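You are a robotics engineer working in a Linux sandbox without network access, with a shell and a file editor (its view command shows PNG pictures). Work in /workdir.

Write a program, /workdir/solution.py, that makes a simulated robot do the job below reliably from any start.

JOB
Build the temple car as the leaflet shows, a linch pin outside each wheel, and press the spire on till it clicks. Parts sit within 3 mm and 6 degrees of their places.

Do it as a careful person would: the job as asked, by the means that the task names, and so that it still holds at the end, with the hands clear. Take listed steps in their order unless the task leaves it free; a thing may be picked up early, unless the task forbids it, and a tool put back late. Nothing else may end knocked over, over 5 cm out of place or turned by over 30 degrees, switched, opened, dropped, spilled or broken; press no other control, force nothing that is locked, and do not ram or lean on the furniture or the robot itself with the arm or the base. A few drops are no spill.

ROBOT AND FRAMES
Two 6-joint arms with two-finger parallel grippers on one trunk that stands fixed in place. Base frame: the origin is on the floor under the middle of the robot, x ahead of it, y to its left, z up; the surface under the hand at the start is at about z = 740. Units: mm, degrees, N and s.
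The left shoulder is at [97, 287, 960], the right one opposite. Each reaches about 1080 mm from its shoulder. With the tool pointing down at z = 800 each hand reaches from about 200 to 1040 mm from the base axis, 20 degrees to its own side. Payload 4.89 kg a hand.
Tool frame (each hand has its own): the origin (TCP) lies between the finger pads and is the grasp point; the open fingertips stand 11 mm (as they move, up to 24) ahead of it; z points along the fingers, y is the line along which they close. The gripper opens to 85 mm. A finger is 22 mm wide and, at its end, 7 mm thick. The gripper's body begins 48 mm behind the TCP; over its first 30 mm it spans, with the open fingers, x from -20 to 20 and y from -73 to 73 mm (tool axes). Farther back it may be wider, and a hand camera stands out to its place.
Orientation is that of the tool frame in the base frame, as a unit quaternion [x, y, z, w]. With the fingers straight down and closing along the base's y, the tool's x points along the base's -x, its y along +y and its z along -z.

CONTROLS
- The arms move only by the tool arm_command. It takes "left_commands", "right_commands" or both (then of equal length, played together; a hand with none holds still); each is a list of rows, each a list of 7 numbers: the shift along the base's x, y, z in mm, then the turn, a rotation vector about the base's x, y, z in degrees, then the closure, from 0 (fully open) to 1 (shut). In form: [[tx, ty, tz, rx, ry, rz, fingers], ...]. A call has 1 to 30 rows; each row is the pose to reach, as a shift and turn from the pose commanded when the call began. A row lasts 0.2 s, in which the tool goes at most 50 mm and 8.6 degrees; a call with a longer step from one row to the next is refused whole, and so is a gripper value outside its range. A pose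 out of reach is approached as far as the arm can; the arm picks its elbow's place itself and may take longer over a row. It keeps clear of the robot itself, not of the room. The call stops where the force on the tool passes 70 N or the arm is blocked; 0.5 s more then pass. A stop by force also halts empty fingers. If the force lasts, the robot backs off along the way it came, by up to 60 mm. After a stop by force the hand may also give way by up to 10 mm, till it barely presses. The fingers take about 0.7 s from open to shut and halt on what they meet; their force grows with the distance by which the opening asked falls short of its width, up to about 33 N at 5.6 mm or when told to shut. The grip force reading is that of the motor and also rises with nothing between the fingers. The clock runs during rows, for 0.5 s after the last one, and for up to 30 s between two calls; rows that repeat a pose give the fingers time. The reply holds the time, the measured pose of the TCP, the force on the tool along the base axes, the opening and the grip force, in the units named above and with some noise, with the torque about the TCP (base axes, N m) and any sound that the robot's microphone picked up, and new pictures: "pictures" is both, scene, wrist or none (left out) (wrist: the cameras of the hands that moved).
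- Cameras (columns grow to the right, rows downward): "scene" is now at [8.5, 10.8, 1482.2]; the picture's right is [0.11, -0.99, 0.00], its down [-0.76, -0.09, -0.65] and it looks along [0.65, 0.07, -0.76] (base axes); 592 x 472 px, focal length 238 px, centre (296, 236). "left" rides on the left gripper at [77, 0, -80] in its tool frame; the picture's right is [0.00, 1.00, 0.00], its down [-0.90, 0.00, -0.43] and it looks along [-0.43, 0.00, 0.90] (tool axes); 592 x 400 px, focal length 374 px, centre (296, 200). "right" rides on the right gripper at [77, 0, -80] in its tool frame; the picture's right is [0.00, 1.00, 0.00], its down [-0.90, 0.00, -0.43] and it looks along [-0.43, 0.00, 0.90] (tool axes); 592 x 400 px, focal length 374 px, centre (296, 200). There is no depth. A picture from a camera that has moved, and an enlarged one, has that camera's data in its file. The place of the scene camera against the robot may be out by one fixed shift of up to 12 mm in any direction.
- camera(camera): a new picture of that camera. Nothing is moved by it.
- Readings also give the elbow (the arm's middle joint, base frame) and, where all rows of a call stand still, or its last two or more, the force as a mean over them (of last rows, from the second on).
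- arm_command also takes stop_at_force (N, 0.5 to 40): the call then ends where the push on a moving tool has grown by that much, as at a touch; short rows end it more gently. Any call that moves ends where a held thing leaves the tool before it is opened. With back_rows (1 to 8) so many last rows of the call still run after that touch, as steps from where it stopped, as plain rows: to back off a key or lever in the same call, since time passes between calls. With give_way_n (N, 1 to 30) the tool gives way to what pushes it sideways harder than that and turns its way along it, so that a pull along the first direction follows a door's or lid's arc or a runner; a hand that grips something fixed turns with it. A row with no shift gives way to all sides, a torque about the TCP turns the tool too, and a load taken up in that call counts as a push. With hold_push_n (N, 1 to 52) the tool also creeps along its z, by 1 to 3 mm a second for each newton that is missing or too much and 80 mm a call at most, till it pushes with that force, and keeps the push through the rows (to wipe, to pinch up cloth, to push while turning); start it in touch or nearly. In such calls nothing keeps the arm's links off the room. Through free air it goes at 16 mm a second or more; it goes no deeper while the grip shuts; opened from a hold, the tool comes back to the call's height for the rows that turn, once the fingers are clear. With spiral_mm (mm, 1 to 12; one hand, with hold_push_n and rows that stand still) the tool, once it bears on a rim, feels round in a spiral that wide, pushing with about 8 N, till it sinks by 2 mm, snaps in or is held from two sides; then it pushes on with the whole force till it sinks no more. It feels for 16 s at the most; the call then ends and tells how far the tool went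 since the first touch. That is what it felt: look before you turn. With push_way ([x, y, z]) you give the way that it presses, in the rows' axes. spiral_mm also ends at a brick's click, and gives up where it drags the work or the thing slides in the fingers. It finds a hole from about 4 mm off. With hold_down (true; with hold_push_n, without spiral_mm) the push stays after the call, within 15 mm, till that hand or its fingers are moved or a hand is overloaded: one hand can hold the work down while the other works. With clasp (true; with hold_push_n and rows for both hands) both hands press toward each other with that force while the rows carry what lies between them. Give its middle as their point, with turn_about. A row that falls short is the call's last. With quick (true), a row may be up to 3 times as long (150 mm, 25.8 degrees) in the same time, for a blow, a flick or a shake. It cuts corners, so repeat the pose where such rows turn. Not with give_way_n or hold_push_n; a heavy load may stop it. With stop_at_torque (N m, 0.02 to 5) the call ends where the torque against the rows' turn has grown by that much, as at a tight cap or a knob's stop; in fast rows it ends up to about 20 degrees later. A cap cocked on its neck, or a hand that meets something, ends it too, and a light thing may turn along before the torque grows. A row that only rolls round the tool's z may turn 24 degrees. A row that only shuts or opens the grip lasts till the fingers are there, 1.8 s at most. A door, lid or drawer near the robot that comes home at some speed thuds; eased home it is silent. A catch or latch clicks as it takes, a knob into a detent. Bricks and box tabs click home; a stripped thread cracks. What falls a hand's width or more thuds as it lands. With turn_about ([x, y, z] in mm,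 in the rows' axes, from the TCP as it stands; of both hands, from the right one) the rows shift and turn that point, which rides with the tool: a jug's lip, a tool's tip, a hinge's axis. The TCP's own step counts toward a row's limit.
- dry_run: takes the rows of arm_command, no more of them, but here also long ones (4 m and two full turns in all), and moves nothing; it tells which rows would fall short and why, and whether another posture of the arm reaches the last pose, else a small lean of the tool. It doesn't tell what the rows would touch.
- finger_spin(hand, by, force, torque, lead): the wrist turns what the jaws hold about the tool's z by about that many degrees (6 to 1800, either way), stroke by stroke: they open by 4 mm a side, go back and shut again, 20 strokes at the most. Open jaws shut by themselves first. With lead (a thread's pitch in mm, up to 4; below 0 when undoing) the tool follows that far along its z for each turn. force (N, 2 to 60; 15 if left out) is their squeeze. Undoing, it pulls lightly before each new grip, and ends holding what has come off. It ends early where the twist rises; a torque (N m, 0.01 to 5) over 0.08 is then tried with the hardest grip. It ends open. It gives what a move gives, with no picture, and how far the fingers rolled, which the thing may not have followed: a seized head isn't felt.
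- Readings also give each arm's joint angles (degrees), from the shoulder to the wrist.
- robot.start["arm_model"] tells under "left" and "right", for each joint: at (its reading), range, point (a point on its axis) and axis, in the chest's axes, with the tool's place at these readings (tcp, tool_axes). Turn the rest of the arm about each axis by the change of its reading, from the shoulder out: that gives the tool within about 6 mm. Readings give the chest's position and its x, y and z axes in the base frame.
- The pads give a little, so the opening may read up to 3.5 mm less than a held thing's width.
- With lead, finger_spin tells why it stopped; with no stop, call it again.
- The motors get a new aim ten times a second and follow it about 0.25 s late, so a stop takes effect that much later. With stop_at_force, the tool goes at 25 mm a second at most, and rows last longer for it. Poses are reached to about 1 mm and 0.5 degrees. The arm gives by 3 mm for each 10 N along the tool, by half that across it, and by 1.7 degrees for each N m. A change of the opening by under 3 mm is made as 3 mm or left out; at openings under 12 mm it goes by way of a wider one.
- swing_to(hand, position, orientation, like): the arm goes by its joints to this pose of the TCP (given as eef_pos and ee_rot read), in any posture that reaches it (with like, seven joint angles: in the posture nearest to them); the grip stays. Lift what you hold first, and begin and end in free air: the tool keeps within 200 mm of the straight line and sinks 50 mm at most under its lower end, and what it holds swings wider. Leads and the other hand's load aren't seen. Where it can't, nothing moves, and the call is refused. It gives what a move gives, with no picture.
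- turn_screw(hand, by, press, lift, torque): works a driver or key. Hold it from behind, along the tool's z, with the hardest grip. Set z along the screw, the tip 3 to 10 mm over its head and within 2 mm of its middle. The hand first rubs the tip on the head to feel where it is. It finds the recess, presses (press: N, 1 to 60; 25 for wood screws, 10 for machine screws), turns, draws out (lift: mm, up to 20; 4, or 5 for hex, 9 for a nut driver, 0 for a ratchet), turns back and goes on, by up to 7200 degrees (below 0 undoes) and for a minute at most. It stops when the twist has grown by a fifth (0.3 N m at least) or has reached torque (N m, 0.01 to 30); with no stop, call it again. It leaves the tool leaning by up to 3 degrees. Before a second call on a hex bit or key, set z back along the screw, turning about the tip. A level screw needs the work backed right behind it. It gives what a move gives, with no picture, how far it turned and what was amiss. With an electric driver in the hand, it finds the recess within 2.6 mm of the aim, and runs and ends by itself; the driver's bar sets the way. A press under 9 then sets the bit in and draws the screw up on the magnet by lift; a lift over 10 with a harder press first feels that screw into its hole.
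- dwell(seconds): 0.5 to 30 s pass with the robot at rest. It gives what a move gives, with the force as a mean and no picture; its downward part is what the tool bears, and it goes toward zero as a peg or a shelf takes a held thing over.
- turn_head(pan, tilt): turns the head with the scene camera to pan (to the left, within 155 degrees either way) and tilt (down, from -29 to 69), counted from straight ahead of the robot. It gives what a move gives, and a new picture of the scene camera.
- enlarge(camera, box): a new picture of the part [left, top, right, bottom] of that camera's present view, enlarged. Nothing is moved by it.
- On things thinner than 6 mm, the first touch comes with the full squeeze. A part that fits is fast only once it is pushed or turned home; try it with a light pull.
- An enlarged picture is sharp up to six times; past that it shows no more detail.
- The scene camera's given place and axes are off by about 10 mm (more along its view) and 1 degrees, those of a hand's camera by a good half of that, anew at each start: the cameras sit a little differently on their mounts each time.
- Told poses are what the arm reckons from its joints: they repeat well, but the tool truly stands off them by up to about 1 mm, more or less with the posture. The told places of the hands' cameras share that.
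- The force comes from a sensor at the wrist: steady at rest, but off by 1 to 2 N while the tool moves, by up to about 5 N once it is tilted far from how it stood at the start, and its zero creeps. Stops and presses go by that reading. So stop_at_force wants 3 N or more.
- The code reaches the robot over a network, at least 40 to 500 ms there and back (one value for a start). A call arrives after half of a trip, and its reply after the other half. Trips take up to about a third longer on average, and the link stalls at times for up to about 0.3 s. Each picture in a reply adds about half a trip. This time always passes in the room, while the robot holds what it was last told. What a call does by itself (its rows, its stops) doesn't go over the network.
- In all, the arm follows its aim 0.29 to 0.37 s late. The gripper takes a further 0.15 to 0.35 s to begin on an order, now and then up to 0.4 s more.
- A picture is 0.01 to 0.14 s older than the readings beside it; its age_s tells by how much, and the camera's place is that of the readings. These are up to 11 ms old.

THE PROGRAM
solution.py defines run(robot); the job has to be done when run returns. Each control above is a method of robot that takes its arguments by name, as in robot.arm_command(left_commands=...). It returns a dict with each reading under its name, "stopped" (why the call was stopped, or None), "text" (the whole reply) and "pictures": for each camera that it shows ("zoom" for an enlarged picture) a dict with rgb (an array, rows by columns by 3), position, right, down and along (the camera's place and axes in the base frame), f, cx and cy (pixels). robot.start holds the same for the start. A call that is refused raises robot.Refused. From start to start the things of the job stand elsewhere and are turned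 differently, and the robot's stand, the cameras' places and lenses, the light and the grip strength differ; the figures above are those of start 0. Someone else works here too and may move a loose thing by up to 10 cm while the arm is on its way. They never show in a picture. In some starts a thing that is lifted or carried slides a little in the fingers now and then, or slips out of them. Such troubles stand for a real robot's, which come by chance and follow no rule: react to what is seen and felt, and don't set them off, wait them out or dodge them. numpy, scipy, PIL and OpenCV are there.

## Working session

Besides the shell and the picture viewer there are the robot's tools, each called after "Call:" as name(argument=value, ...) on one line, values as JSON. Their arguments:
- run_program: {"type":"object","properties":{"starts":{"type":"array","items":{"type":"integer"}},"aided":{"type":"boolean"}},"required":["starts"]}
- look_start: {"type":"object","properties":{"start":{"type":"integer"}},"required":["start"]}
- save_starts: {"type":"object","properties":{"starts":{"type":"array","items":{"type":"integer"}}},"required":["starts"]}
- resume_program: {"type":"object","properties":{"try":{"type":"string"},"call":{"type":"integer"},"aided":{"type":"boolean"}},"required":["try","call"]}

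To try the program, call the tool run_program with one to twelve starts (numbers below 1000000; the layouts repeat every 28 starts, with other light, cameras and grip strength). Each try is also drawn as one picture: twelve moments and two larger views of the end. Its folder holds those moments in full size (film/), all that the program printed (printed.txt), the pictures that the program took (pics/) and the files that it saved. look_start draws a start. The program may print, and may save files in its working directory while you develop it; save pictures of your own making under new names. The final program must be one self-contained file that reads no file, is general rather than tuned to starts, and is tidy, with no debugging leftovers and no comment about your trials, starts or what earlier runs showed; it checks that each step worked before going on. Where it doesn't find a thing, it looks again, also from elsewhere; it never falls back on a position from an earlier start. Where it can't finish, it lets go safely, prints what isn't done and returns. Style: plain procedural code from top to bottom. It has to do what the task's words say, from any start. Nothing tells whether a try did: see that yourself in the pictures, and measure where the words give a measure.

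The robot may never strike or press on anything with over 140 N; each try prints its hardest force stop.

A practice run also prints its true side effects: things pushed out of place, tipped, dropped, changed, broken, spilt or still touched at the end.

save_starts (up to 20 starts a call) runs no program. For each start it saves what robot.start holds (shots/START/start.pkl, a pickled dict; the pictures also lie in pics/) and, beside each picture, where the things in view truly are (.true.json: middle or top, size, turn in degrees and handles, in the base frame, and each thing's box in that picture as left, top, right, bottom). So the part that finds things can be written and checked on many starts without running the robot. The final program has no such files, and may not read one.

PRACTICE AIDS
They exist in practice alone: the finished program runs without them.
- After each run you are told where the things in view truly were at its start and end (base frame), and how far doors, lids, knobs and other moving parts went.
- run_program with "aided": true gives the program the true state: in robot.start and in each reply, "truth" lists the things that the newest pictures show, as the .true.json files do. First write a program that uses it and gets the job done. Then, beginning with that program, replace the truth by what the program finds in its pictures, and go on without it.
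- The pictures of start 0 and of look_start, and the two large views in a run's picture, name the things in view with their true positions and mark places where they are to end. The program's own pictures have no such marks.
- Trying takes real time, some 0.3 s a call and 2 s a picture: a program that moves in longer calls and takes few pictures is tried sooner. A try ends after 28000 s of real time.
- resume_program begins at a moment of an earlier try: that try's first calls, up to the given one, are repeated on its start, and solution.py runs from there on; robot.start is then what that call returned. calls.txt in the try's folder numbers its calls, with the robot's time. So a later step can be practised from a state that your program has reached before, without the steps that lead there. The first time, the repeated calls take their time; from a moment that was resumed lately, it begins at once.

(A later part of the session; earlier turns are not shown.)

```bash
cd /workdir/dev; cat src/80_mounting.py
```

```text
# ---------------------------------------------------------------- mounting the parts

# The offsets at which a part is tried in its place; the car and the grip are looked at again before each group.
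HOLE_SEARCH = [[(0, 0)], [(0, 0), *ring(1.5, 0, 2)[0][:, :2]], ring(2.9, 0, 1.5)[0][:, :2]]
WHEEL_SEARCH = [[aside] for aside in ((0, 0), (0, 0), (1.2, 0), (-1.2, 0))]


def seat_of(slot):
    """Where a part belongs; those on the mast follow the canopy as it really sits."""
    canopy = next(s for s in S.slots if s.name == 'canopy')
    if S.slots.index(slot) > S.slots.index(canopy) and canopy.part:
        return canopy.part.T @ inverse(canopy.seat) @ slot.seat
    return S.body.T @ slot.seat


def placings(hand, slot, hold):
    """All workable ways for a hand to put a part, held like this, into its place; the best first."""
    seat, shape, found = seat_of(slot), SHAPES[slot.name], []
    to_tool, width = inverse(hold), GRIPS[slot.name][0].width
    around = obstacles(seat[:3, 3], [t for t in S.things if t.name == 'canopy' and t.state == 'mounted'])
    out = hold[:3, 2] * (slot.stroke + 12)
    hands = hand_blocks(width, opening_for(width, 9))
    blocks = np.r_[swept(hands, out), swept(hands, -60 * Z)]
    path = np.concatenate([apply(seat @ shift(0, 0, z), shape.skin) for z in np.arange(0, slot.stroke + 13, 9)])
    on_path = [t for t in neighbours(Bag(shape=shape, T=seat), slot.stroke) if t.state in ('loose', 'fixed')
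               and cKDTree(path).query(cloud([t]), distance_upper_bound=3.5)[0].min() < 3.5]
    if any(t.state == 'fixed' for t in on_path):
        return []
    for spin, roll in spins_for(seat, to_tool[:3, 2], (0, 10, -10), 90 if slot.name == 'canopy' else 15):
        T = seat @ turn('z', spin) @ to_tool
        option = assess(hand, [T, T @ shift(out), T @ shift(0, 0, -60)], blocks, around, 0.8)
        if option:
            option.in_way = list(dict.fromkeys(option.in_way + on_path))
            option.cost += abs(roll) / 8 + 10 * len(on_path)
            option.slot, option.spin = slot, spin
            found.append(option)
    return sorted(found, key=lambda option: option.cost)


def best_placing(hand, name, hold):
    options = [o for slot in S.slots if slot.name == name and not slot.part for o in placings(hand, slot, hold)[:1]]
    return min(options, key=lambda option: option.cost, default=None)


def fetch(name):
    """Does the next thing that brings a part of this name toward a hand that can mount it."""
    if not named(name):
        return search(name)
    plans, mounters = [], []
    for lean in (0,) if name in ('wheel', 'pin') else LEANS:
        if plans:
            break
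        placing = {hand: best_placing(hand, name, nominal_hold(name, lean)) for hand in HANDS}
        mounters += sorted((hand for hand in HANDS if placing[hand]), key=lambda hand: placing[hand].cost)
        for thing in named(name):
            for hand in HANDS:
                for use, mounter in [('mount', hand), ('give', other(hand))][:1 if lean else 2]:
                    for option in grasps(thing, hand, (use,), (lean,))[:1] if placing[mounter] else []:
                        switch = distance(S.aim[hand], rest_pose(hand)) < 10
                        cost = option.cost + placing[mounter].cost + 2 * (thing.tries - thing.share)
                        plans.append((cost + 3 * (use == 'give') + 0.5 * switch, option, placing[mounter]))
    if not mounters:
        S.ready = False
        raise Trouble('no hand can get at the place of the %s' % name)
    if not plans:
        thing = min(named(name), key=lambda t: (t.tries, middle(t)[0]))
        direct = abs(thing.T[2, 2]) < 0.7 if name == 'wheel' else thing.T[2, 2] > 0.7
        return move_aside(thing, mounters[0] if direct else other(mounters[0]))
    _, option, place = min(plans, key=lambda plan: plan[0])
    in_way = option.in_way + [t for t in place.in_way if t is not option.thing]
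    if in_way:
        return move_aside(in_way[0])
    if pick(option) and option.grip.use == 'give':
        hand_over(option.hand)


def follow_up(views, name, near=None, within=150):
    """Looks closely, from three sides, where the views show stray colours of a part, till one is found."""
    count, half = len(S.things), SHAPES[name].radius + 30
    for place in suspects(views, name, near, within)[:3]:
        TRACE('suspect', name, place.round())
        box = place + block_corners(block((-half, half), (-half, half), (0, half), PLAIN)[None])
        close = [look(hand, box) for hand in go_around(place + 15 * Z, 260)]
        discover(close, [name], place, 60)
        if len(S.things) == count:
            discover_perched(close, name, place)
        if len(S.things) > count:
            return


def search_car(name):
    """Looks whether a part has dropped into one of its places, onto the car or close beside it."""
    views = views_of_car()
    for slot in [slot for slot in S.slots if slot.name == name and not slot.part]:
        slot.part = new_thing(name, seat_of(slot))
        if short_of(name) and locate(views, slot):
            slot.part.state, slot.felt = 'mounted', False
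            S.things.append(slot.part)
        else:
            slot.part = None
    if short_of(name):
        discover(views, [name], middle(S.body), 200)
    if short_of(name):
        follow_up(views, name, middle(S.body), 200)


def search_near(thing):
    """Looks for a thing around the place where it was last known."""
    name, place, views, known = thing.name, np.r_[middle(thing)[:2], S.table.z + 15], [], list(S.things)
    for far, within in ((300, 150), (430, 300)):
        if short_of(name):
            views.append(view_of(nearer_hand(place), place, far))
            review(views[-1], place, within)
            S.things = [t for t in S.things if t in known or t.name != name or t.share > 0.5]
    if short_of(name) and np.linalg.norm((place - middle(S.body))[:2]) < 150:
        search_car(name)
    if short_of(name):
        follow_up(views, name, place, 200)
    if short_of(name):
        search(name)


def search(name):
    """Looks for a part that is not on the list: over the whole table, then all round the car."""
    views = survey()
    if short_of(name):
        follow_up(views, name)
    if short_of(name):
        search_car(name)
    if short_of(name) and not named(name):
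        raise Trouble('no %s is to be seen on the table' % name)


def sight_car(hand, T):
    """Looks at the car past the held part, with the tool's axes as at T."""
    R, thing, best = pose(T[:3, :3]), S.held[hand], None
    target = (named('canopy', 'mounted') + [S.body])[0]
    blocks, points = blocks_of(hand), thinned(surroundings(hand))
    lens = Bag(**vars(S.lens[hand]))
    for far in (230, 290, 360):
        for aside, up in ((0, 0.25), (0.42, 0.15), (-0.42, 0.15), (0.3, 0.3), (-0.3, 0.3)):
            P = shift(apply(target.T, (0, 0, 50)) - apply(R @ CAMERA, np.array([aside, -up, 1]) * far)) @ R
            if reaches(hand, P, 2) and room(hand, P, blocks, points) > 25:
                lens.T, lens.fingers = P @ CAMERA, [Bag(shape=finger_shape(round(width_of(hand), 1)), T=P)]
                others = [t for t in car_parts() if t is not target]
                edges = visible_edges(lens, target, others + [Bag(shape=thing.shape, T=P @ thing.hold)])
                score = len(edges.points) / far * (1 - abs(aside) / 3)
                if best is None or score > best[0]:
                    best = score, P
    if best is not None:
        travel(hand, best[1])
    view = look(hand) if best is not None else view_of(hand, middle(S.body), 300)
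    keep_track(hand, view)
    return view


def replan(option):
    """The placing nearest to a planned one that suits how the part now sits in the fingers."""
    options = [o for o in placings(option.hand, option.slot, S.held[option.hand].hold) if not o.in_way]
    return min(options, key=lambda o: o.cost + turned(o.T, option.T) / 30, default=None)


def standing_out(slot, thing):
    return apply(inverse(seat_of(slot)), thing.T[:3, 3])[2]


def insert(option, aside):
    """Feeds the held part into its place, set off by `aside`. Tells whether it went in; if not, it backs out."""
    hand, slot = option.hand, option.slot
    thing, rest = S.held[hand], force_on(hand)

    def at(out):
        return seat_of(slot) @ shift(*(slot.relief + aside), out) @ turn('z', option.spin) @ inverse(thing.hold)

    stops = [at(slot.stroke + 6), at(slot.stroke + 2)]
    if slot.name == 'wheel':
        # The car slides away sooner than a force stop acts, so the push is read at rest, part of the way in.
        met = feel(hand, stops + [at(slot.stroke - 14)], 4)
        push = (force_on(hand) - rest) @ seat_of(slot)[:3, :3]
        slot.relief = slot.relief + np.clip(0.35 * push[:2], -1, 1)
        TRACE('wheel stage', met, push)
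        if not met and push[2] < 1.6:
            feel(hand, [at(slot.stroke - 16), at(0)], 4)
    else:
        feel(hand, stops + [at(4 if slot.name == 'green tier' else 0)], 4, 3 if slot.stroke < 30 else 5)
    TRACE('insert', slot.name, aside, 'out', standing_out(slot, thing), 'at', apply(inverse(seat_of(slot)), thing.T[:3, 3])[:2], 'F', force_on(hand) - rest)
    if standing_out(slot, thing) < slot.stroke - (24 if slot.name == 'wheel' else 5) or not holds(hand):
        thing.seat, slot.part, slot.felt = inverse(S.body.T) @ thing.T, thing, holds(hand)
        let_go(hand, 'mounted', 9, 75)
        return True
    glide(hand, at(slot.stroke + 8), 5)
    return False


def locate(views, slot):
    """Fits the part of a place to views. Tells whether it is there; None if too little of it shows."""
    thing, seat = slot.part, seat_of(slot)
    others = [t for t in S.things if t is not thing]
    spin = turn('z', heading((inverse(seat) @ thing.T)[:3, 0]))
    guided = stiffness([0.6, 0.6, 4], [1, 1, 2], seat[:3, :3]), (3, 1.5, 0.8)
    askew = stiffness([4, 4, 6], [10, 10, 5], seat[:3, :3]), (8, 5, 3, 1.5, 0.8)
    trials = [(out, guided) for out in (0, *np.arange(standing_out(slot, thing), 3, -6), *np.arange(6, slot.stroke, 6))]
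    best = None
    for out, (prior, reaches) in trials + [(slot.stroke - less, askew) for less in (0, 9)]:
        found = fit(Bag(shape=thing.shape, T=seat @ shift(0, 0, out) @ spin), views, prior, others, reaches)
        for_it, shown = sum((evidence(view, found, others) for view in views), np.zeros(2))
        if out == 0 and (shown < 60 or found.count < 12):
            return None
        agreement, aside = for_it / max(shown, 60), np.hypot(*apply(inverse(seat), found.T[:3, 3])[:2])
        found.score = found.share + agreement
        if prior is askew[0]:
            there = found.share > 0.7 and agreement > 0.4 and aside < 10
        else:
            there = aside < 3 and (convincing(agreement, found.share) or agreement > 0.1 and found.share > 0.75)
        if there and (best is None or found.score > best.score + 0.15):
            best = found
        if best and best.score > 1.25:
            break
    TRACE('seated', slot.name, S.slots.index(slot), best and 'share %.2f n %d score %.2f at %s tilt %.1f' % (best.share, best.count, best.score, apply(inverse(seat), best.T[:3, 3]), angle(best.T[:3, 2], seat[:3, 2])))
    if best:
        thing.T, thing.seat, slot.seen = best.T, inverse(S.body.T) @ best.T, True
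    return best is not None


def views_of_car():
    """Slanting views of the car from sides far apart, each set right by the body that it shows."""
    top, views = max(middle(t)[2] for t in car_parts()), []
    for hand in go_around(np.r_[S.body.T[:2, 3], (S.table.z + top) / 2], 230 + 0.7 * (top - S.table.z)):
        view, before = look(hand), S.body.T
        if keep_track(hand, view):
            if views and distance(S.body.T, before) < 4:
                view.T = before @ inverse(S.body.T) @ view.T
                place_body(before)
            views.append(view)
    return views


def reseat(slot):
    """Takes a part that sits badly in the fingers again and pushes it home; if it is barely in, draws it out."""
    thing, seat = slot.part, seat_of(slot)
    out, width = standing_out(slot, thing), GRIPS[slot.name][0].width
    thing.state = 'held'
    options = [(o.cost + abs(lean) / 7, o) for hand, lean in product(HANDS, LEANS)
               for o in placings(hand, slot, nominal_hold(slot.name, lean))[:1] if not o.in_way]
    thing.state = 'mounted'
    if not options:
        return
    option = min(options, key=lambda pair: pair[0])[1]
    hand, barely = option.hand, out > 0.6 * slot.stroke
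    T = shift(out * seat[:3, 2]) @ option.T
    if barely:
        T = shift(thing.T[:3, 3]) @ swing(seat[:3, 2], thing.T[:3, 2]) @ shift(-seat[:3, 3]) @ option.T
    TRACE('reseat', slot.name, out)
    travel(hand, T @ shift(0, 0, -60), opening_for(width, 9))
    if feel(hand, [T], 5):
        return glide(hand, S.aim[hand] @ shift(0, 0, -60), 12, 1)
    close_on(hand, thing, inverse(T) @ thing.T, width)
    if barely:
        slot.part = None
        feel(hand, [shift((slot.stroke + 10 - out) * seat[:3, 2]) @ T], 10, 3)
        raise Trouble('the %s was barely in its place' % slot.name)
    feel(hand, [option.T], 4 if slot.name == 'wheel' else 12, 3)
    thing.seat = inverse(S.body.T) @ thing.T
    let_go(hand, 'mounted', 9, 75)


def sits_well(slot):
    leeway = 2.5 if slot.name == 'wheel' else 2.8
    return standing_out(slot, slot.part) < leeway and angle(slot.part.T[:3, 2], seat_of(slot)[:3, 2]) < 5.5


def look_closely(slot):
    """Looks at one place from nearby, from several sides if need be. Tells whether its part shows there."""
    outside = heading(S.body.T[:3, :3] @ (slot.seat[:3, 3] + 1e-3 * X))
    for yaw in outside + np.array([-30, 30, -75, 75]):
        spots = [(hand, T) for far in (220, 300) for hand in sorted(HANDS, key=lambda h: -distance(S.aim[h], rest_pose(h)))
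                 for T in [vantage(hand, middle(slot.part), yaw, far, -15)] if T is not None]
        for hand, T in spots[:1]:
            travel(hand, T, FULL_OPENING)
            poses = [seat_of(slot) @ shift(0, 0, out) for out in (-5, slot.stroke)]
            points = np.concatenate([apply(P, slot.part.shape.skin) for P in poses])
            if keep_track(hand, look(hand)) and locate([look(hand, points)], slot):
                return True
    return False


def lies_elsewhere(name):
    """Whether more parts of a name lie about than there are free places for."""
    survey()
    if count_over(name) < 1:
        views = views_of_car()
        discover(views, [name], middle(S.body), 200)
        if count_over(name) < 1:
            follow_up(views, name, middle(S.body), 200)
    return count_over(name) > 0


def settle(slot):
    """Looks closely at a doubtful place: pushes home a part that stands out, and frees the place if it is empty."""
    for last in (False, False, True):
        slot.seen = look_closely(slot)
        if not slot.seen and (not slot.felt or lies_elsewhere(slot.name)):
            lose(slot.part)
            slot.part = None
            raise Trouble('the %s is not in its place' % slot.name)
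        if last or not slot.seen or sits_well(slot):
            return
        reseat(slot)


def inspect(slots):
    """Looks at these places from several sides, and sees to the doubtful ones."""
    views = views_of_car()
    for slot in [slot for slot in slots if locate(views, slot) is False or not sits_well(slot)]:
        settle(slot)


def mount(hand):
    """Puts the held part into a free place of its kind, feeling round for the hole, and checks that it sits there."""
    thing = S.held[hand]
    option = best_placing(hand, thing.name, thing.hold)
    for slot in S.slots:
        slot.relief = np.zeros(2)
    for asides in WHEEL_SEARCH if thing.name == 'wheel' else HOLE_SEARCH:
        if option and not option.in_way:
            review(sight_car(hand, option.T), option.T[:3, 3], 90)
            option = replan(option)
        if option and not option.in_way:
            TRACE('mount', hand, thing.name, S.slots.index(option.slot), 'gap', option.gap, 'yaw', heading(option.T[:3, 0]))
            travel(hand, shift((option.slot.stroke + 12) * seat_of(option.slot)[:3, 2]) @ option.T)
            check_load(hand)
            option = replan(option)
        if not option or option.in_way:
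            return put_down(hand, other(hand))
        if any(insert(option, aside) for aside in asides):
            view = look(hand)
            if not (keep_track(hand, view) and locate([view], option.slot) and sits_well(option.slot)):
                settle(option.slot)
            return
    raise Trouble('the %s does not go into its place' % thing.name)


def press_spire():
    """Presses on the spire's tip with one of the shut fingers, harder and harder till it clicks."""
    slot = S.slots[-1]
    tip = seat_of(slot)[:3, 3] + (SHAPES['spire'].skin[:, 2].max() + 2) * Z
    around = obstacles(tip, [slot.part])
    options = [assess(hand, [T, shift(0, 0, 50) @ T], hand_blocks(0), around) for hand in HANDS
               for yaw in range(0, 360, 30) for T in [shift(tip) @ downward(yaw) @ shift(0, 3.5, -fingertip(0))]]
    options = [o for o in options if o]
    if not options:
        raise Trouble('no hand can get over the spire')
    option = min(options, key=lambda o: o.cost + distance(o.T, S.aim[o.hand]) / 200)
    hand = option.hand
    travel(hand, shift(0, 0, 30) @ option.T, 0)
    if feel(hand, [shift(0, 0, 8) @ option.T, shift(0, 0, -6) @ option.T], 4, 2.5):
        for force in (15, 24, 33, 42, 52, 52):
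            if not S.clicked:
                play({hand: [S.aim[hand]] * 8}, 0, hold_push_n=force)
                TRACE('press', force, tool(hand)[2, 3] - option.T[2, 3], force_on(hand), S.clicked)
    glide(hand, shift(0, 0, 80) @ S.aim[hand], 8)
    if not S.clicked:
        raise Trouble('the spire has not clicked')
```

```bash
cd /workdir/dev; cat src/30_vision.py
```

```text
# ---------------------------------------------------------------- pictures

def make_view(picture, fix, balance):
    """A picture with its camera pose, corrected by the calibration `fix`."""
    told = pose(np.array([picture['right'], picture['down'], picture['along']], float).T, picture['position'])
    u, _, vt = np.linalg.svd(told[:3, :3])
    told[:3, :3] = u @ vt
    return Bag(rgb=np.asarray(picture['rgb']), told=told, T=told @ fix, balance=balance, colours=None, fingers=[],
               f=float(picture['f']), c=np.array([picture['cx'], picture['cy']], float))


def project(view, points):
    p = (np.asarray(points, float) - view.T[:3, 3]) @ view.T[:3, :3]
    return view.c + view.f * p[..., :2] / np.maximum(p[..., 2:], 1.0)


def rays_of(view, pixels):
    d = np.concatenate([(pixels - view.c) / view.f, np.ones((len(pixels), 1))], 1) @ view.T[:3, :3].T
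    return d / np.linalg.norm(d, axis=1, keepdims=True)


def on_level(view, pixels, z):
    d = rays_of(view, np.atleast_2d(np.asarray(pixels, float)))
    return view.T[:3, 3] + d * (z - view.T[2, 3]) / d[:, 2:]


def inside(view, pixels, margin=0):
    height, width = view.rgb.shape[:2]
    return ((pixels >= margin) & (pixels <= (width - margin, height - margin))).all(-1)


def sample(image, pixels):
    q = (pixels - 0.5).astype(np.float32)
    return cv2.remap(image, q[..., 0], q[..., 1], cv2.INTER_LINEAR, borderMode=cv2.BORDER_REPLICATE)


def ramp(x, a, b):
    return np.clip((x - a) / (b - a), 0, 1)


def grey_balance(rgb):
    """Channel gains that make the table top, the commonest pale colour, a neutral grey."""
    p = rgb[::4, ::4].reshape(-1, 3).astype(np.float32) + 1
    p = p[(p.min(1) > 50) & (p.max(1) < 235) & (p.min(1) > 0.72 * p.max(1))]
    if len(p) < 200:
        return np.ones(3, np.float32)
    return 1 / np.median(p / p.mean(1, keepdims=True), axis=0)


def colours_of(view):
    """For each colour class a map of how well each pixel fits it, from 0 to 1."""
    if view.colours is None:
        view.smooth = cv2.GaussianBlur(view.rgb.astype(np.float32) * (view.balance / 255), (0, 0), 0.7)
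        hue, saturation, value = cv2.split(cv2.cvtColor(view.smooth, cv2.COLOR_RGB2HSV))
        hue = np.where(hue > 270, hue - 360, hue)
        s = saturation * value / (value + 0.07)
        warm = ramp(hue, 12, 22) * ramp(hue, 70, 55)
        plain = ramp(s, 0.22, 0.1)
        pale = value[(plain > 0.9) & (value > 0.2)]
        grey = view.grey = np.median(pale) if len(pale) > 500 else 0.5
        bright = ramp(value / grey, 1.05, 1.35)
        maps = np.zeros((8,) + hue.shape, np.float32)
        maps[RED] = ramp(hue, -40, -25) * ramp(hue, 22, 12) * ramp(s, 0.16, 0.36)
        maps[GREEN] = ramp(hue, 65, 90) * ramp(hue, 190, 170) * ramp(s, 0.12, 0.3)
        maps[GOLD] = warm * ramp(s, 0.38, 0.58)
        maps[WOOD] = warm * ramp(s, 0.1, 0.24) * ramp(s, 0.72, 0.55)
        maps[CREAM] = np.maximum(warm * ramp(s, 0.07, 0.16), bright) * ramp(s, 0.5, 0.33)
        maps[DARK] = ramp(value / grey, 0.6, 0.3)
        maps[PLAIN] = plain
        view.colours, view.glare = maps, ramp(value / grey, 1.25, 1.6) * plain
    return view.colours


# ---------------------------------------------------------------- fitting a shape to the edges in pictures

def visible_edges(view, thing, others):
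    """Edge points of a thing that show in the view, with the colours to expect on both sides."""
    eye = view.T[:3, 3]
    points, tangents = outline_points(thing.shape, apply(inverse(thing.T), eye))
    world = apply(thing.T, points)
    pixels = project(view, world)
    along = project(view, world + 0.1 * tangents @ thing.T[:3, :3].T) - pixels
    length = np.linalg.norm(along, axis=1)
    far = np.linalg.norm(world - eye, axis=1)
    keep = inside(view, pixels, 4) & (length > 0.015 * view.f / far)
    points, pixels, far = points[keep], pixels[keep], far[keep]
    normals = along[keep][:, ::-1] * (1, -1) / length[keep, None]

    def sides(things, offset):
        both = np.concatenate([pixels - offset[:, None] * normals, pixels + offset[:, None] * normals])
        depth, colour = cast_all(things, eye, rays_of(view, both))
        return depth.reshape(2, -1) - far, colour.reshape(2, -1)

    depth, colour = sides([thing], 0.02 * view.f / far)
    keep = (np.abs(depth.min(0)) < 1.8) & (colour[0] != colour[1])
    points, pixels, normals, far, own = points[keep], pixels[keep], normals[keep], far[keep], colour[:, keep]
    owned = np.abs(depth[:, keep]) < 1.8
    depth, colour = sides([thing] + list(others) + view.fingers, np.maximum(1.5, 0.4 * view.f / far))
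    keep = (depth.min(0) > -5) & (colour[0] != colour[1]) & ((colour == own) | ~owned).all(0)
    keep &= (colour.min(0) != GREEN) | (colour.max(0) != DARK)
    return Bag(points=points[keep], normals=normals[keep], colour=colour[:, keep], owned=owned[:, keep])


def match_edges(view, edges, T, reach):
    """Looks along each edge's normal, up to `reach` mm, for the expected change of colour."""
    world = apply(T, edges.points)
    pixels = project(view, world)
    scale = view.f / np.linalg.norm(world.mean(0) - view.T[:3, 3])
    step = max(0.7, reach * scale / 16)
    half, flank = int(np.ceil(max(reach * scale, 2.5) / step)), int(np.clip(0.9 * scale / step, 3, 6))
    offsets = np.arange(-half - 2 * flank, half + 2 * flank + 1) * step
    line = pixels[:, None] + offsets[None, :, None] * edges.normals[:, None]
    aside = edges.normals[:, None, ::-1] * (1, -1)
    maps = colours_of(view)
    rgb = sum(sample(view.smooth, line + k * aside) for k in (-1, 0, 1)) / 3
    fits = np.stack([sample(m, line) for m in maps])
    rows = np.arange(len(pixels))
    value = rgb.max(2)
    fits[HOLE] = ramp(value / (value.max(1, keepdims=True) + 1e-3), 0.95, 0.6)
    fits[GREEN] = np.maximum(fits[GREEN], 0.7 * ramp(value / view.grey, 0.2, 0.1))
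    own = [fits[edges.colour[k], rows] * edges.owned[k][:, None] for k in (0, 1)]
    total = np.pad(np.cumsum(own[1] - own[0], 1), ((0, 0), (1, 0)))
    middle = np.arange(2 * flank, 2 * flank + 2 * half + 1)
    score = (total[:, middle + flank + 1] - total[:, middle + 1] - total[:, middle] + total[:, middle - flank]) / flank
    score /= np.maximum(1, edges.owned.sum(0) * 0.7)[:, None]
    best = middle[(score * np.exp(-0.35 * (offsets[middle] / offsets[middle[-1]]) ** 2)).argmax(1)]
    strength = score[rows, best - middle[0]]
    window = rgb[rows[:, None], best[:, None] + np.arange(-flank - 1, flank + 2)]
    contrast = window[:, -2:].mean(1) - window[:, :2].mean(1)
    rise = np.maximum(((window[:, 2:] - window[:, :-2]) * contrast[:, None]).sum(2), 0)
    rise = np.maximum(rise - 0.4 * rise.max(1, keepdims=True), 0) + 1e-9
    found = offsets[best] + step * (rise * np.arange(-flank, flank + 1)).sum(1) / rise.sum(1)
    target = pixels + found[:, None] * edges.normals
    weight = ramp(strength, 0.2, 0.55) * ramp(np.linalg.norm(contrast, axis=1), 0.03, 0.1) * inside(view, target, 2)
    return target, weight


def edge_terms(view, edges, T, target, pivot):
    """Distances (mm) of the edges from their matches, and their change with a small shift and turn."""
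    world = apply(T, edges.points)
    local = apply(inverse(view.T), world)
    error = ((project(view, world) - target) * edges.normals).sum(1) * local[:, 2] / view.f
    push = np.c_[edges.normals, -(edges.normals * local[:, :2]).sum(1) / local[:, 2]] @ view.T[:3, :3].T
    return error, np.c_[push, np.cross(world - pivot, push)]


def stiffness(shifts, turns, axes=np.eye(3)):
    """Prior weights for a pose that is known to within these mm and degrees along the given axes."""
    K = np.zeros((6, 6))
    K[:3, :3] = axes @ np.diag(np.asarray(shifts, float) ** -2) @ axes.T
    K[3:, 3:] = axes @ np.diag(np.radians(turns) ** -2.0) @ axes.T
    return K


def robust(error, weight, reach):
    return weight * np.maximum(1 - (error / max(0.7, reach)) ** 2, 0) ** 2 / max(0.4, 0.4 * reach) ** 2


def fit(thing, views, prior, others=(), reaches=(6, 3, 1.5, 0.8)):
    """The pose near thing.T that fits the views best, with the share of its edges found there."""
    trial = Bag(shape=thing.shape, T=thing.T.copy(), share=0.0, count=0, certainty=np.zeros((6, 6)))
    home = apply(thing.T, thing.shape.centre)
    for reach in reaches:
        seen = [(view, visible_edges(view, trial, others)) for view in views]
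        seen = [(view, edges) for view, edges in seen if len(edges.points) > 5]
        if not seen:
            trial.share, trial.count = 0.0, 0
            break
        for _ in range(2):
            matches = [match_edges(view, edges, trial.T, reach) for view, edges in seen]
            weight = np.concatenate([w for _, w in matches])
            for _ in range(4):
                pivot = apply(trial.T, thing.shape.centre)
                terms = [edge_terms(v, e, trial.T, m[0], pivot) for (v, e), m in zip(seen, matches)]
                error, J = (np.concatenate(t) for t in zip(*terms))
                w = robust(error, weight, reach * 1.2)
                away = np.r_[pivot - home, rotation_vector(trial.T @ inverse(thing.T))]
                trial.certainty = J.T @ (J * w[:, None])
                d = -np.linalg.solve(trial.certainty + prior, J.T @ (w * error) + prior @ away)
                trial.T = shift(d[:3]) @ about(pivot, rotation(d[3:])) @ trial.T
        grain = np.concatenate([np.full(len(e.points), np.linalg.norm(home - v.T[:3, 3]) / v.f) for v, e in seen])
        trial.share, trial.count = float(np.mean((weight > 0.3) & (np.abs(error) < 0.5 + grain))), len(error)
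    return trial


def solve_mount(views, fits, T, doubt):
    """The camera correction and the body's level pose, its height within `doubt`, that reconcile single views."""
    centre = SHAPES['body'].centre
    posture = np.diag([0.35 ** 2] * 3 + [np.radians(0.08) ** 2] * 3)
    seen = [inverse(view.T) @ found.T for view, found in zip(views, fits)]
    weights = [np.linalg.cholesky(np.linalg.inv(np.linalg.inv(found.certainty + 1e-3 * np.eye(6)) + posture)).T
               for found in fits]

    def unpack(x):
        return shift(x[:3]) @ rotation(x[3:6]), shift(x[6:9]) @ about(T[:3, 3], turn('z', x[9])) @ T

    def errors(x):
        fix, body = unpack(x)
        out = [x[:3] / 6, x[3:6] / np.radians(0.8), x[8:9] / doubt]
        for view, M, W in zip(views, seen, weights):
            there = view.told @ fix @ M
            out.append(W @ np.r_[apply(there, centre) - apply(body, centre), rotation_vector(there @ inverse(body))])
        return np.concatenate(out)

    return unpack(least_squares(errors, np.zeros(10), loss='soft_l1', f_scale=2, x_scale='jac').x)
```

```bash
cd /workdir/dev; cat src/55_finding.py
```

```text
# ---------------------------------------------------------------- finding things

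def new_thing(name, T):
    return Bag(name=name, shape=SHAPES[name], T=T, state='fixed' if name in RACKS + ('leaflet',) else 'loose',
               share=0.0, tries=0, stuck=False)


def middle(thing):
    return apply(thing.T, thing.shape.centre)


def resting(name, tilt, yaw, place, floor):
    """The pose of a thing that rests at the height `floor` with its middle over a place."""
    T = turn('z', yaw) @ turn('y', tilt) @ shift(-SHAPES[name].centre)
    lift = 2 if name == 'pillar' and tilt == 0 else 0
    return shift(place[0], place[1], floor + lift - apply(T, SHAPES[name].skin)[:, 2].min()) @ T


def footing(thing):
    """The height of what a thing rests on: the table, or something that stands on it."""
    lowest = cloud([thing])[:, 2].min()
    return lowest + 0.5 if lowest > S.table.z + 4 else S.table.z


def on_table(points, margin=0):
    return (np.abs(apply(inverse(S.table.T), points)[..., :2]) < S.table.half - margin).all(-1)


def outline_table(view):
    """Sets the outline of the table's grey top from a scene picture."""
    grid = np.stack(np.meshgrid(np.arange(250, 1600, 4.0), np.arange(-1100, 1100, 4.0), [S.table.z]), -1)[:, :, 0]
    rgb = cv2.GaussianBlur(sample(view.rgb, project(view, grid)).astype(np.float32), (0, 0), 1) + 1
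    value = rgb.mean(2)
    tint = rgb / value[..., None]
    ahead = (np.abs(grid[..., 0] - 750) < 250) & (np.abs(grid[..., 1]) < 550) & (np.ptp(tint, axis=2) < 0.45)
    if ahead.sum() < 4000:
        raise Trouble('the table is not in view')
    value /= np.median(value[ahead])
    grey = (np.abs(tint - np.median(tint[ahead], axis=0)).max(2) < 0.09) & (value > 0.4) & (value < 1.33)
    labels = ndimage.label(ndimage.binary_opening(grey, np.ones((5, 5))))[0]
    top = grid[(np.bincount(labels[ahead], minlength=labels.max() + 1) > 400)[labels] & (labels > 0)]
    if not len(top):
        raise Trouble('the table is not in view')
    ticks = np.arange(-1500, 1800, 8.0)

    def profiles(yaw):
        return [ndimage.gaussian_filter1d(np.histogram(along, ticks)[0] * 1.0, 1)
                for along in apply(turn('z', -yaw), top).T[:2]]

    yaw = max(np.arange(-20.25, 21, 0.5), key=lambda a: sum((np.diff(p) ** 2).sum() for p in profiles(a)))
    ends = np.array([ticks[np.flatnonzero(p > 0.45 * np.percentile(p[p > 1], 75))[[0, -1]] + (0, 1)]
                     for p in profiles(yaw)])
    S.table.T, S.table.half = turn('z', yaw) @ shift(*ends.mean(1), S.table.z), np.ptp(ends, axis=1) / 2


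def find_leaflet(views, centre, span):
    """The leaning board whose border is brightest against what lies around it, within a span of a place."""
    edge = [(0, y, 0, 0, 0, 1) for y in np.linspace(-200, 200, 20)]
    edge += [(0, s * 215, z, 0, -s, 0) for s in (1, -1) for z in np.linspace(10, 280, 10)]
    points, inward = np.array(edge, float)[:, :3], np.array(edge, float)[:, 3:]
    whites = [cv2.morphologyEx((view.rgb * view.balance).min(2).astype(np.float32), cv2.MORPH_CLOSE, np.ones((5, 5)))
              for view in views]
    best, yaws = np.array(centre, float), np.arange(-21, 22, 3)
    for step in (8, 3):
        ticks = np.arange(-span, span + 1, step)
        places = best + np.stack(np.meshgrid(ticks, ticks, [0]), -1).reshape(-1, 3)
        scores = np.zeros((len(yaws), len(places)))
        for score, yaw in zip(scores, yaws):
            T = turn('z', yaw) @ turn('y', LEAFLET_LEAN)
            for view, white in zip(views, whites):
                on, off = (project(view, places[:, None] + apply(T, points + s * (step + 2) * inward)) for s in (1, -1))
                contrast = np.log((sample(white, on) + 30) / (sample(white, off) + 30)).clip(-0.25, 0.25)
                score += (contrast * inside(view, on) * inside(view, off)).sum(1)
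        i, k = np.unravel_index(scores.argmax(), scores.shape)
        best, yaw, yaws, span = places[k], yaws[i], yaws[i] + np.arange(-3, 3.1, 0.75), 12
    TRACE('leaflet', best.round(), yaw, scores.max().round(1))
    return new_thing('leaflet', shift(best) @ turn('z', yaw) @ turn('y', LEAFLET_LEAN))


def cover(view, mask, thing, margin):
    """Marks the pixels that a thing takes up."""
    points = apply(thing.T, thing.shape.skin)
    ahead = (points - view.T[:3, 3]) @ view.T[:3, 2]
    pixels = project(view, points[ahead > 20])
    shown = inside(view, pixels, 0.01)
    if shown.any():
        marks = np.ones(mask.shape, np.uint8)
        marks[tuple(pixels[shown].astype(int).T[::-1])] = 0
        scale = view.f / np.percentile(ahead[ahead > 20][shown], 20)
        mask |= cv2.distanceTransform(marks, cv2.DIST_L2, 3) <= (2 + margin) * scale + 1


def all_pixels(view):
    height, width = view.rgb.shape[:2]
    return np.stack(np.meshgrid(np.arange(width) + 0.5, np.arange(height) + 0.5), -1).reshape(-1, 2)


def miscoloured(view):
    """The pixels on known things, and just around them, that do not have the colour of those things."""
    maps = colours_of(view)
    height, width = maps.shape[1:]
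    things = [t for t in S.things if t.name != 'leaflet']
    pixels = all_pixels(view).reshape(height, width, 2)[::2, ::2]
    due = cast_all(things, view.T[:3, 3], rays_of(view, pixels.reshape(-1, 2)))[1].reshape(pixels.shape[:2])
    due = cv2.resize(due.astype(np.uint8), (width, height), interpolation=cv2.INTER_NEAREST)
    size = 2 * round(2.5 * view.f / (view.T[2, 3] - S.table.z)) + 1
    on_things, on_fingers = np.zeros((2, height, width), bool)
    for thing in things:
        cover(view, on_things, thing, 0.5)
    cover(view, on_fingers, view.fingers[0], 2)
    for colour, alike in ((RED, [RED]), (GREEN, [GREEN, DARK]), (GOLD, [GOLD, WOOD]), (WOOD, [WOOD, GOLD, CREAM]),
                          (CREAM, [CREAM, WOOD]), (DARK, [DARK, RED]), (HOLE, [DARK, RED, GOLD])):
        near = cv2.dilate((due == colour).astype(np.uint8), np.ones((size, size), np.uint8)) > 0
        on_things &= ~(near & (maps[alike].max(0) > 0.3))
    return on_things & ~on_fingers


def unexplained(view):
    """The pixels in which new things may show: over the table, and clear of all that is known."""
    maps = colours_of(view)
    height, width = maps.shape[1:]
    places = on_level(view, all_pixels(view), S.table.z)
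    known = np.zeros((height, width), bool)
    for thing in S.things + view.fingers:
        cover(view, known, thing, 0.5)
    for leaflet in named('leaflet', 'fixed'):
        behind = apply(inverse(leaflet.T), places).reshape(height, width, 3)
        known |= (behind[..., 0] > 0) & (np.abs(behind[..., 1]) < 228)
    top = on_table(places, 45).reshape(height, width).astype(np.uint8)
    near = on_table(places, -45).reshape(height, width)
    labels = ndimage.label(ndimage.binary_opening(near & ~known & (maps[PLAIN] > 0.7), np.ones((5, 5))))[0]
    bare = (np.bincount(labels.ravel()) > 0.04 * labels.size)[labels] & (labels > 0)
    if bare.any():
        cv2.fillConvexPoly(top, cv2.convexHull(cv2.findNonZero(bare.astype(np.uint8))), 1)
    return ((top > 0) | near & (maps[GREEN] > 0.5) & (maps[DARK] < 0.9)) & ~known


def gains(view):
    """For each colour class: how much each pixel speaks for (1) or against (-1) a thing of that colour."""
    if not hasattr(view, 'gains'):
        maps = colours_of(view)
        fits = maps.copy()
        for due, seen, share in ((GOLD, WOOD, 0.65), (WOOD, GOLD, 0.4), (CREAM, WOOD, 0.6), (WOOD, CREAM, 0.4)):
            fits[due] = np.maximum(fits[due], share * maps[seen])
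        unclear = np.maximum(maps[DARK], view.glare)
        view.gains = (1.5 * fits - 0.5 - 0.5 * maps[PLAIN] * (1 - fits)) * (1 - unclear * (1 - fits))
        view.gains[[DARK, PLAIN, HOLE]] = 0
    return view.gains


def stencil(view, shape, T, others=()):
    """Pixels on a thing, the colours due there, and the area in square mm that each stands for."""
    eye = view.T[:3, 3]
    skin = project(view, apply(T, shape.skin[::7]))
    low, high = skin.min(0), skin.max(0)
    ticks = (np.arange(20) + 0.5) / 20
    pixels = low + np.stack(np.meshgrid(ticks, ticks), -1).reshape(-1, 2) * (high - low)
    rays = rays_of(view, pixels)
    depth, colour = cast(shape, T, eye, rays)
    hit = np.isfinite(depth) & (colour < DARK) & (depth < cast_all(others, eye, rays)[0] + 0.5)
    return pixels[hit], colour[hit], np.prod(high - low) / 400 * (np.linalg.norm(apply(T, shape.centre) - eye) / view.f) ** 2


def evidence(view, thing, others=(), mask=None):
    """The area that speaks for a thing at its pose, less that against it, and the area that shows at all."""
    if (middle(thing) - view.T[:3, 3]) @ view.T[:3, 2] < 40:
        return np.zeros(2)
    pixels, colour, area = stencil(view, thing.shape, thing.T, list(others) + view.fingers)
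    shown = inside(view, pixels, 1)
    u, v = pixels[shown].astype(int).T
    weight = np.ones(len(u)) if mask is None else mask[v, u]
    return area * np.array([gains(view)[colour[shown], v, u] @ weight, weight.sum()])


def guesses(view, patch, postures, floor):
    """For each posture (name, tilt, range of turns), the pose that best explains a patch of the picture."""
    v, u = np.nonzero(patch)
    centre = np.array([u.mean(), v.mean()]) + 0.5
    place = on_level(view, centre, floor + 20)[0]
    scale = view.f / np.linalg.norm(place - view.T[:3, 3])
    present = colours_of(view)[:, v, u].sum(1) / scale ** 2
    table = np.pad(gains(view) * view.mask, ((0, 0), (1, 1), (1, 1)))
    limits = np.array(table.shape[:0:-1]) - 1
    closeness = cv2.distanceTransform((~patch).astype(np.uint8), cv2.DIST_L2, 3)
    found = []
    for name, tilt, span in postures:
        shape, best = SHAPES[name], None
        step = max(1, round(scale * max(1.5, shape.radius / 14)))
        spots = np.argwhere(closeness[::step, ::step] < 0.45 * shape.radius * scale)[:, ::-1] * step
        for yaw in np.arange(0, span or 1, 12):
            height = apply(resting(name, tilt, yaw, place, floor), shape.centre)[2]
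            T = resting(name, tilt, yaw, on_level(view, centre, height)[0], floor)
            pixels, colour, area = stencil(view, shape, T)
            if np.minimum(np.bincount(colour, minlength=8) * area, present).sum() < 0.2 * len(colour) * area:
                break
            q = (spots[:, None] + np.floor(pixels - centre + 1.5).astype(int)).clip(0, limits)
            score = table[colour, q[..., 1], q[..., 0]].sum(1) * area
            if best is None or score.max() > best[0]:
                there = on_level(view, spots[score.argmax()] + 0.5, height)[0]
                best = score.max(), name, resting(name, tilt, yaw, there, floor)
        if best and best[0] > 15:
            found.append(best)
    return sorted(found, key=lambda guess: -guess[0])


def shape_area(shape):
    return np.prod(np.sort(np.ptp(shape.skin, axis=0))[1:])


def neighbours(thing, within=60):
    return [t for t in S.things if t is not thing
            and np.linalg.norm(middle(t) - middle(thing)) < t.shape.radius + thing.shape.radius + within]


def level_prior(thing, slack=10):
    """A thing on the table may slide and turn, but hardly rise or tilt."""
    round_upright = thing.name not in RACKS + ('body', 'canopy') and abs(thing.T[2, 2]) > 0.9
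    return stiffness([slack, slack, 0.01], [0.003, 0.003, 0.1 if round_upright else 15])


def convincing(agreement, share):
    return min(agreement, share) > 0.25 and agreement + share > 0.85


def patches_in(views, near, within, least=60):
    """The patches of seed pixels that lie in reach and near a place, the largest first."""
    patches = []
    for view in views:
        count, labels, stats, centres = cv2.connectedComponentsWithStats(view.seeds.astype(np.uint8))
        places = on_level(view, centres, S.table.z + 10)
        areas = stats[:, 4] * (np.linalg.norm(places - view.T[:3, 3], axis=1) / view.f) ** 2
        wanted = (areas > least) & (np.hypot(places[:, 0] - SHOULDER[0], np.abs(places[:, 1]) - SHOULDER[1]) < REACH)
        if near is not None:
            wanted &= np.hypot(*(places - near).T[:2]) < within
        patches += [Bag(area=areas[k], view=view, labels=labels, label=k, centre=centres[k:k + 1])
                    for k in range(1, count) if wanted[k]]
    return sorted(patches, key=lambda patch: -patch.area)


def discover(views, names, near=None, within=150):
    """Adds the things on the table that explain patches for which nothing known accounts."""
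    postures = [(name, *rest) for name in names for rest in RESTS[name] + UPSETS.get(name, [])]
    for view in views:
        view.mask = unexplained(view)
        view.seeds = view.mask & (colours_of(view)[RED:CREAM].max(0) > 0.5)
    for _ in range(40 * len(views)):
        patch = next(iter(patches_in(views, near, within)), None)
        if patch is None:
            return
        rivals = guesses(patch.view, patch.labels == patch.label, postures, S.table.z)[:4]
        winner, most = None, 0
        for score, name, T in rivals:
            if score < 0.5 * rivals[0][0]:
                break
            thing = new_thing(name, T)
            seeing = [v for v in views if evidence(v, thing, mask=v.mask)[1] > 30]
            found = fit(thing, seeing, level_prior(thing), neighbours(thing), (5, 2.5, 1.2))
            thing.T, thing.share = found.T, found.share
            for_it, shown = sum((evidence(v, thing, mask=v.mask) for v in seeing), np.zeros(2))
            TRACE(name, round(T[2, 2], 1), middle(thing).round(), 'score', round(score), 'for', round(for_it), 'of', round(shown), 'share', round(found.share, 2), found.count)
            merit = for_it * (0.5 + found.share)
            if convincing(for_it / max(shown, 0.3 * shape_area(thing.shape)), found.share) and merit > most:
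                winner, most = thing, merit
        TRACE('->', winner and winner.name)
        if winner is None:
            patch.view.seeds &= patch.labels != patch.label
            continue
        S.things.append(winner)
        for view in views:
            known = ~view.mask
            cover(view, known, winner, 0.5)
            view.mask = ~known
            view.seeds &= view.mask


def bright_colours(name):
    return [c for c in np.unique(SHAPES[name].lathes[0].colours) if c < WOOD] + [GOLD] * (name == 'canopy')


def stray_patches(views, name, colours, near, within):
    """Patches in the colours of a part for which no known thing accounts, each with the place that it lies over."""
    for view in views:
        view.mask = unexplained(view) | miscoloured(view)
        seeds = view.mask & (colours_of(view)[colours].max(0) > 0.5)
        view.seeds = ndimage.binary_opening(seeds, np.ones((2, 2)))
    patches = [p for p in patches_in(views, near, within, 15) if p.area < 2 * shape_area(SHAPES[name])]
    for patch in patches:
        eye, ray = patch.view.T[:3, 3], rays_of(patch.view, patch.centre)
        patch.place = eye + ray[0] * min(cast_all(S.things, eye, ray)[0][0], (S.table.z - eye[2]) / ray[0, 2])
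    return patches


def suspects(views, name, near=None, within=150):
    """The places at which the views show most of a part's colours for no known reason."""
    patches, places = stray_patches(views, name, bright_colours(name), near, within), []
    for patch in patches:
        patch.weight = sum(p.area ** 0.5 for p in patches if np.linalg.norm(p.place - patch.place) < 25)
    for patch in sorted(patches, key=lambda patch: -patch.weight):
        if on_table(patch.place, -35) and all(np.linalg.norm(patch.place - place) > 45 for place in places):
            places.append(patch.place)
    return places


def discover_perched(views, name, near):
    """Adds a part that lies at any height and tilt, on other things or against them, if several views agree on it."""
    postures = [(name, 0, 0), (name, 180, 0)] + [(name, tilt, 360) for tilt in (25, 50, 72, 90, 108, 130, 155)]
    trials, best = [], None
    for patch in stray_patches(views, name, bright_colours(name) + [WOOD] * (name == 'pin'), near, 120)[:4]:
        for _, _, T in guesses(patch.view, patch.labels == patch.label, postures, patch.place[2]):
            way = unit(patch.view.T[:3, 3] - apply(T, SHAPES[name].centre))
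            row = [new_thing(name, shift(far * way) @ T)
                   for far in np.arange(max(-45, (S.table.z - patch.place[2]) / way[2]), 46, 4)]
            others = neighbours(row[len(row) // 2], 120)
            scores = [sum(evidence(view, trial, others, view.mask)[0] for view in views) for trial in row]
            trials.append((max(scores), row[np.argmax(scores)], others))
    for _, trial, others in sorted(trials, key=lambda trial: -trial[0])[:6]:
        found = fit(trial, views, stiffness([5, 5, 5], [12, 12, 12]), others, (5, 2.5, 1.2, 0.8))
        for_it, shown = np.array([evidence(view, found, others, view.mask) for view in views]).T
        trial.T, trial.share = found.T, found.share
        TRACE('perched', name, middle(found).round(), 'tilt', angle(found.T[:3, 2], Z), 'share', found.share, found.count, 'for', for_it.round(), 'of', shown.round())
        agreed = for_it.sum() > 0.45 * shown.sum() and (for_it > 0.08 * shape_area(trial.shape)).sum() > 1
        if agreed and trial.share > (best.share if best else 0.42) and cloud([trial])[:, 2].min() > S.table.z - 2:
            best = trial
    S.things += [best] * (best is not None)


def confirm(view, thing):
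    """Refits a thing that should show in the view. Tells whether it is there; None if too little of it shows."""
    others = neighbours(thing, 120)
    for_it, shown = evidence(view, thing, others)
    if shown < 0.3 * shape_area(thing.shape) and (shown < 150 or for_it > -0.3 * shown):
        return None
    found = fit(thing, [view], level_prior(thing, 6), others, (5, 2.5, 1.2, 0.8))
    if found.share < 0.6 and thing.state == 'loose':
        leaning = fit(found, [view], stiffness([4, 4, 3], [8, 8, 8]), others, (4, 2.5, 1.2, 0.8))
        if leaning.share > max(0.7, found.share + 0.2) and apply(leaning.T, thing.shape.skin)[:, 2].min() > S.table.z - 1.5:
            found = leaning
    for_it, shown = evidence(view, found, others)
    TRACE('confirm', thing.name, middle(found).round(1), 'moved', (middle(found) - middle(thing)).round(1), 'agree', for_it / max(shown, 1), 'share', found.share, found.count)
    if not convincing(for_it / max(shown, 1), found.share):
        return False
    thing.T, thing.share = found.T, found.share
    return True


def lose(thing):
    """Strikes a thing off the list, and notes that it has to be looked for."""
    S.things.remove(thing)
    S.lost.append(thing)


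def count_over(name):
    """How many more things of a name are listed than the leaflet asks for."""
    return sum(t.name == name for t in S.things) - sum(slot.name == name for slot in S.slots)


def short_of(name):
    return count_over(name) < 0


def review(view, near, within=110):
    """Brings the list of things on the table up to date around a place."""
    for thing in [t for t in S.things if t.state in ('loose', 'fixed') and t.name != 'leaflet']:
        if np.linalg.norm((middle(thing) - near)[:2]) < within and confirm(view, thing) is False:
            for_it, shown = evidence(view, thing, neighbours(thing, 120))
            if for_it < 0 or thing.state == 'loose' and (thing.share > 0.6 or for_it < 0.3 * shown):
                lose(thing)
    discover([view], [name for name in RESTS if name != 'body'], near, within + 30)
```

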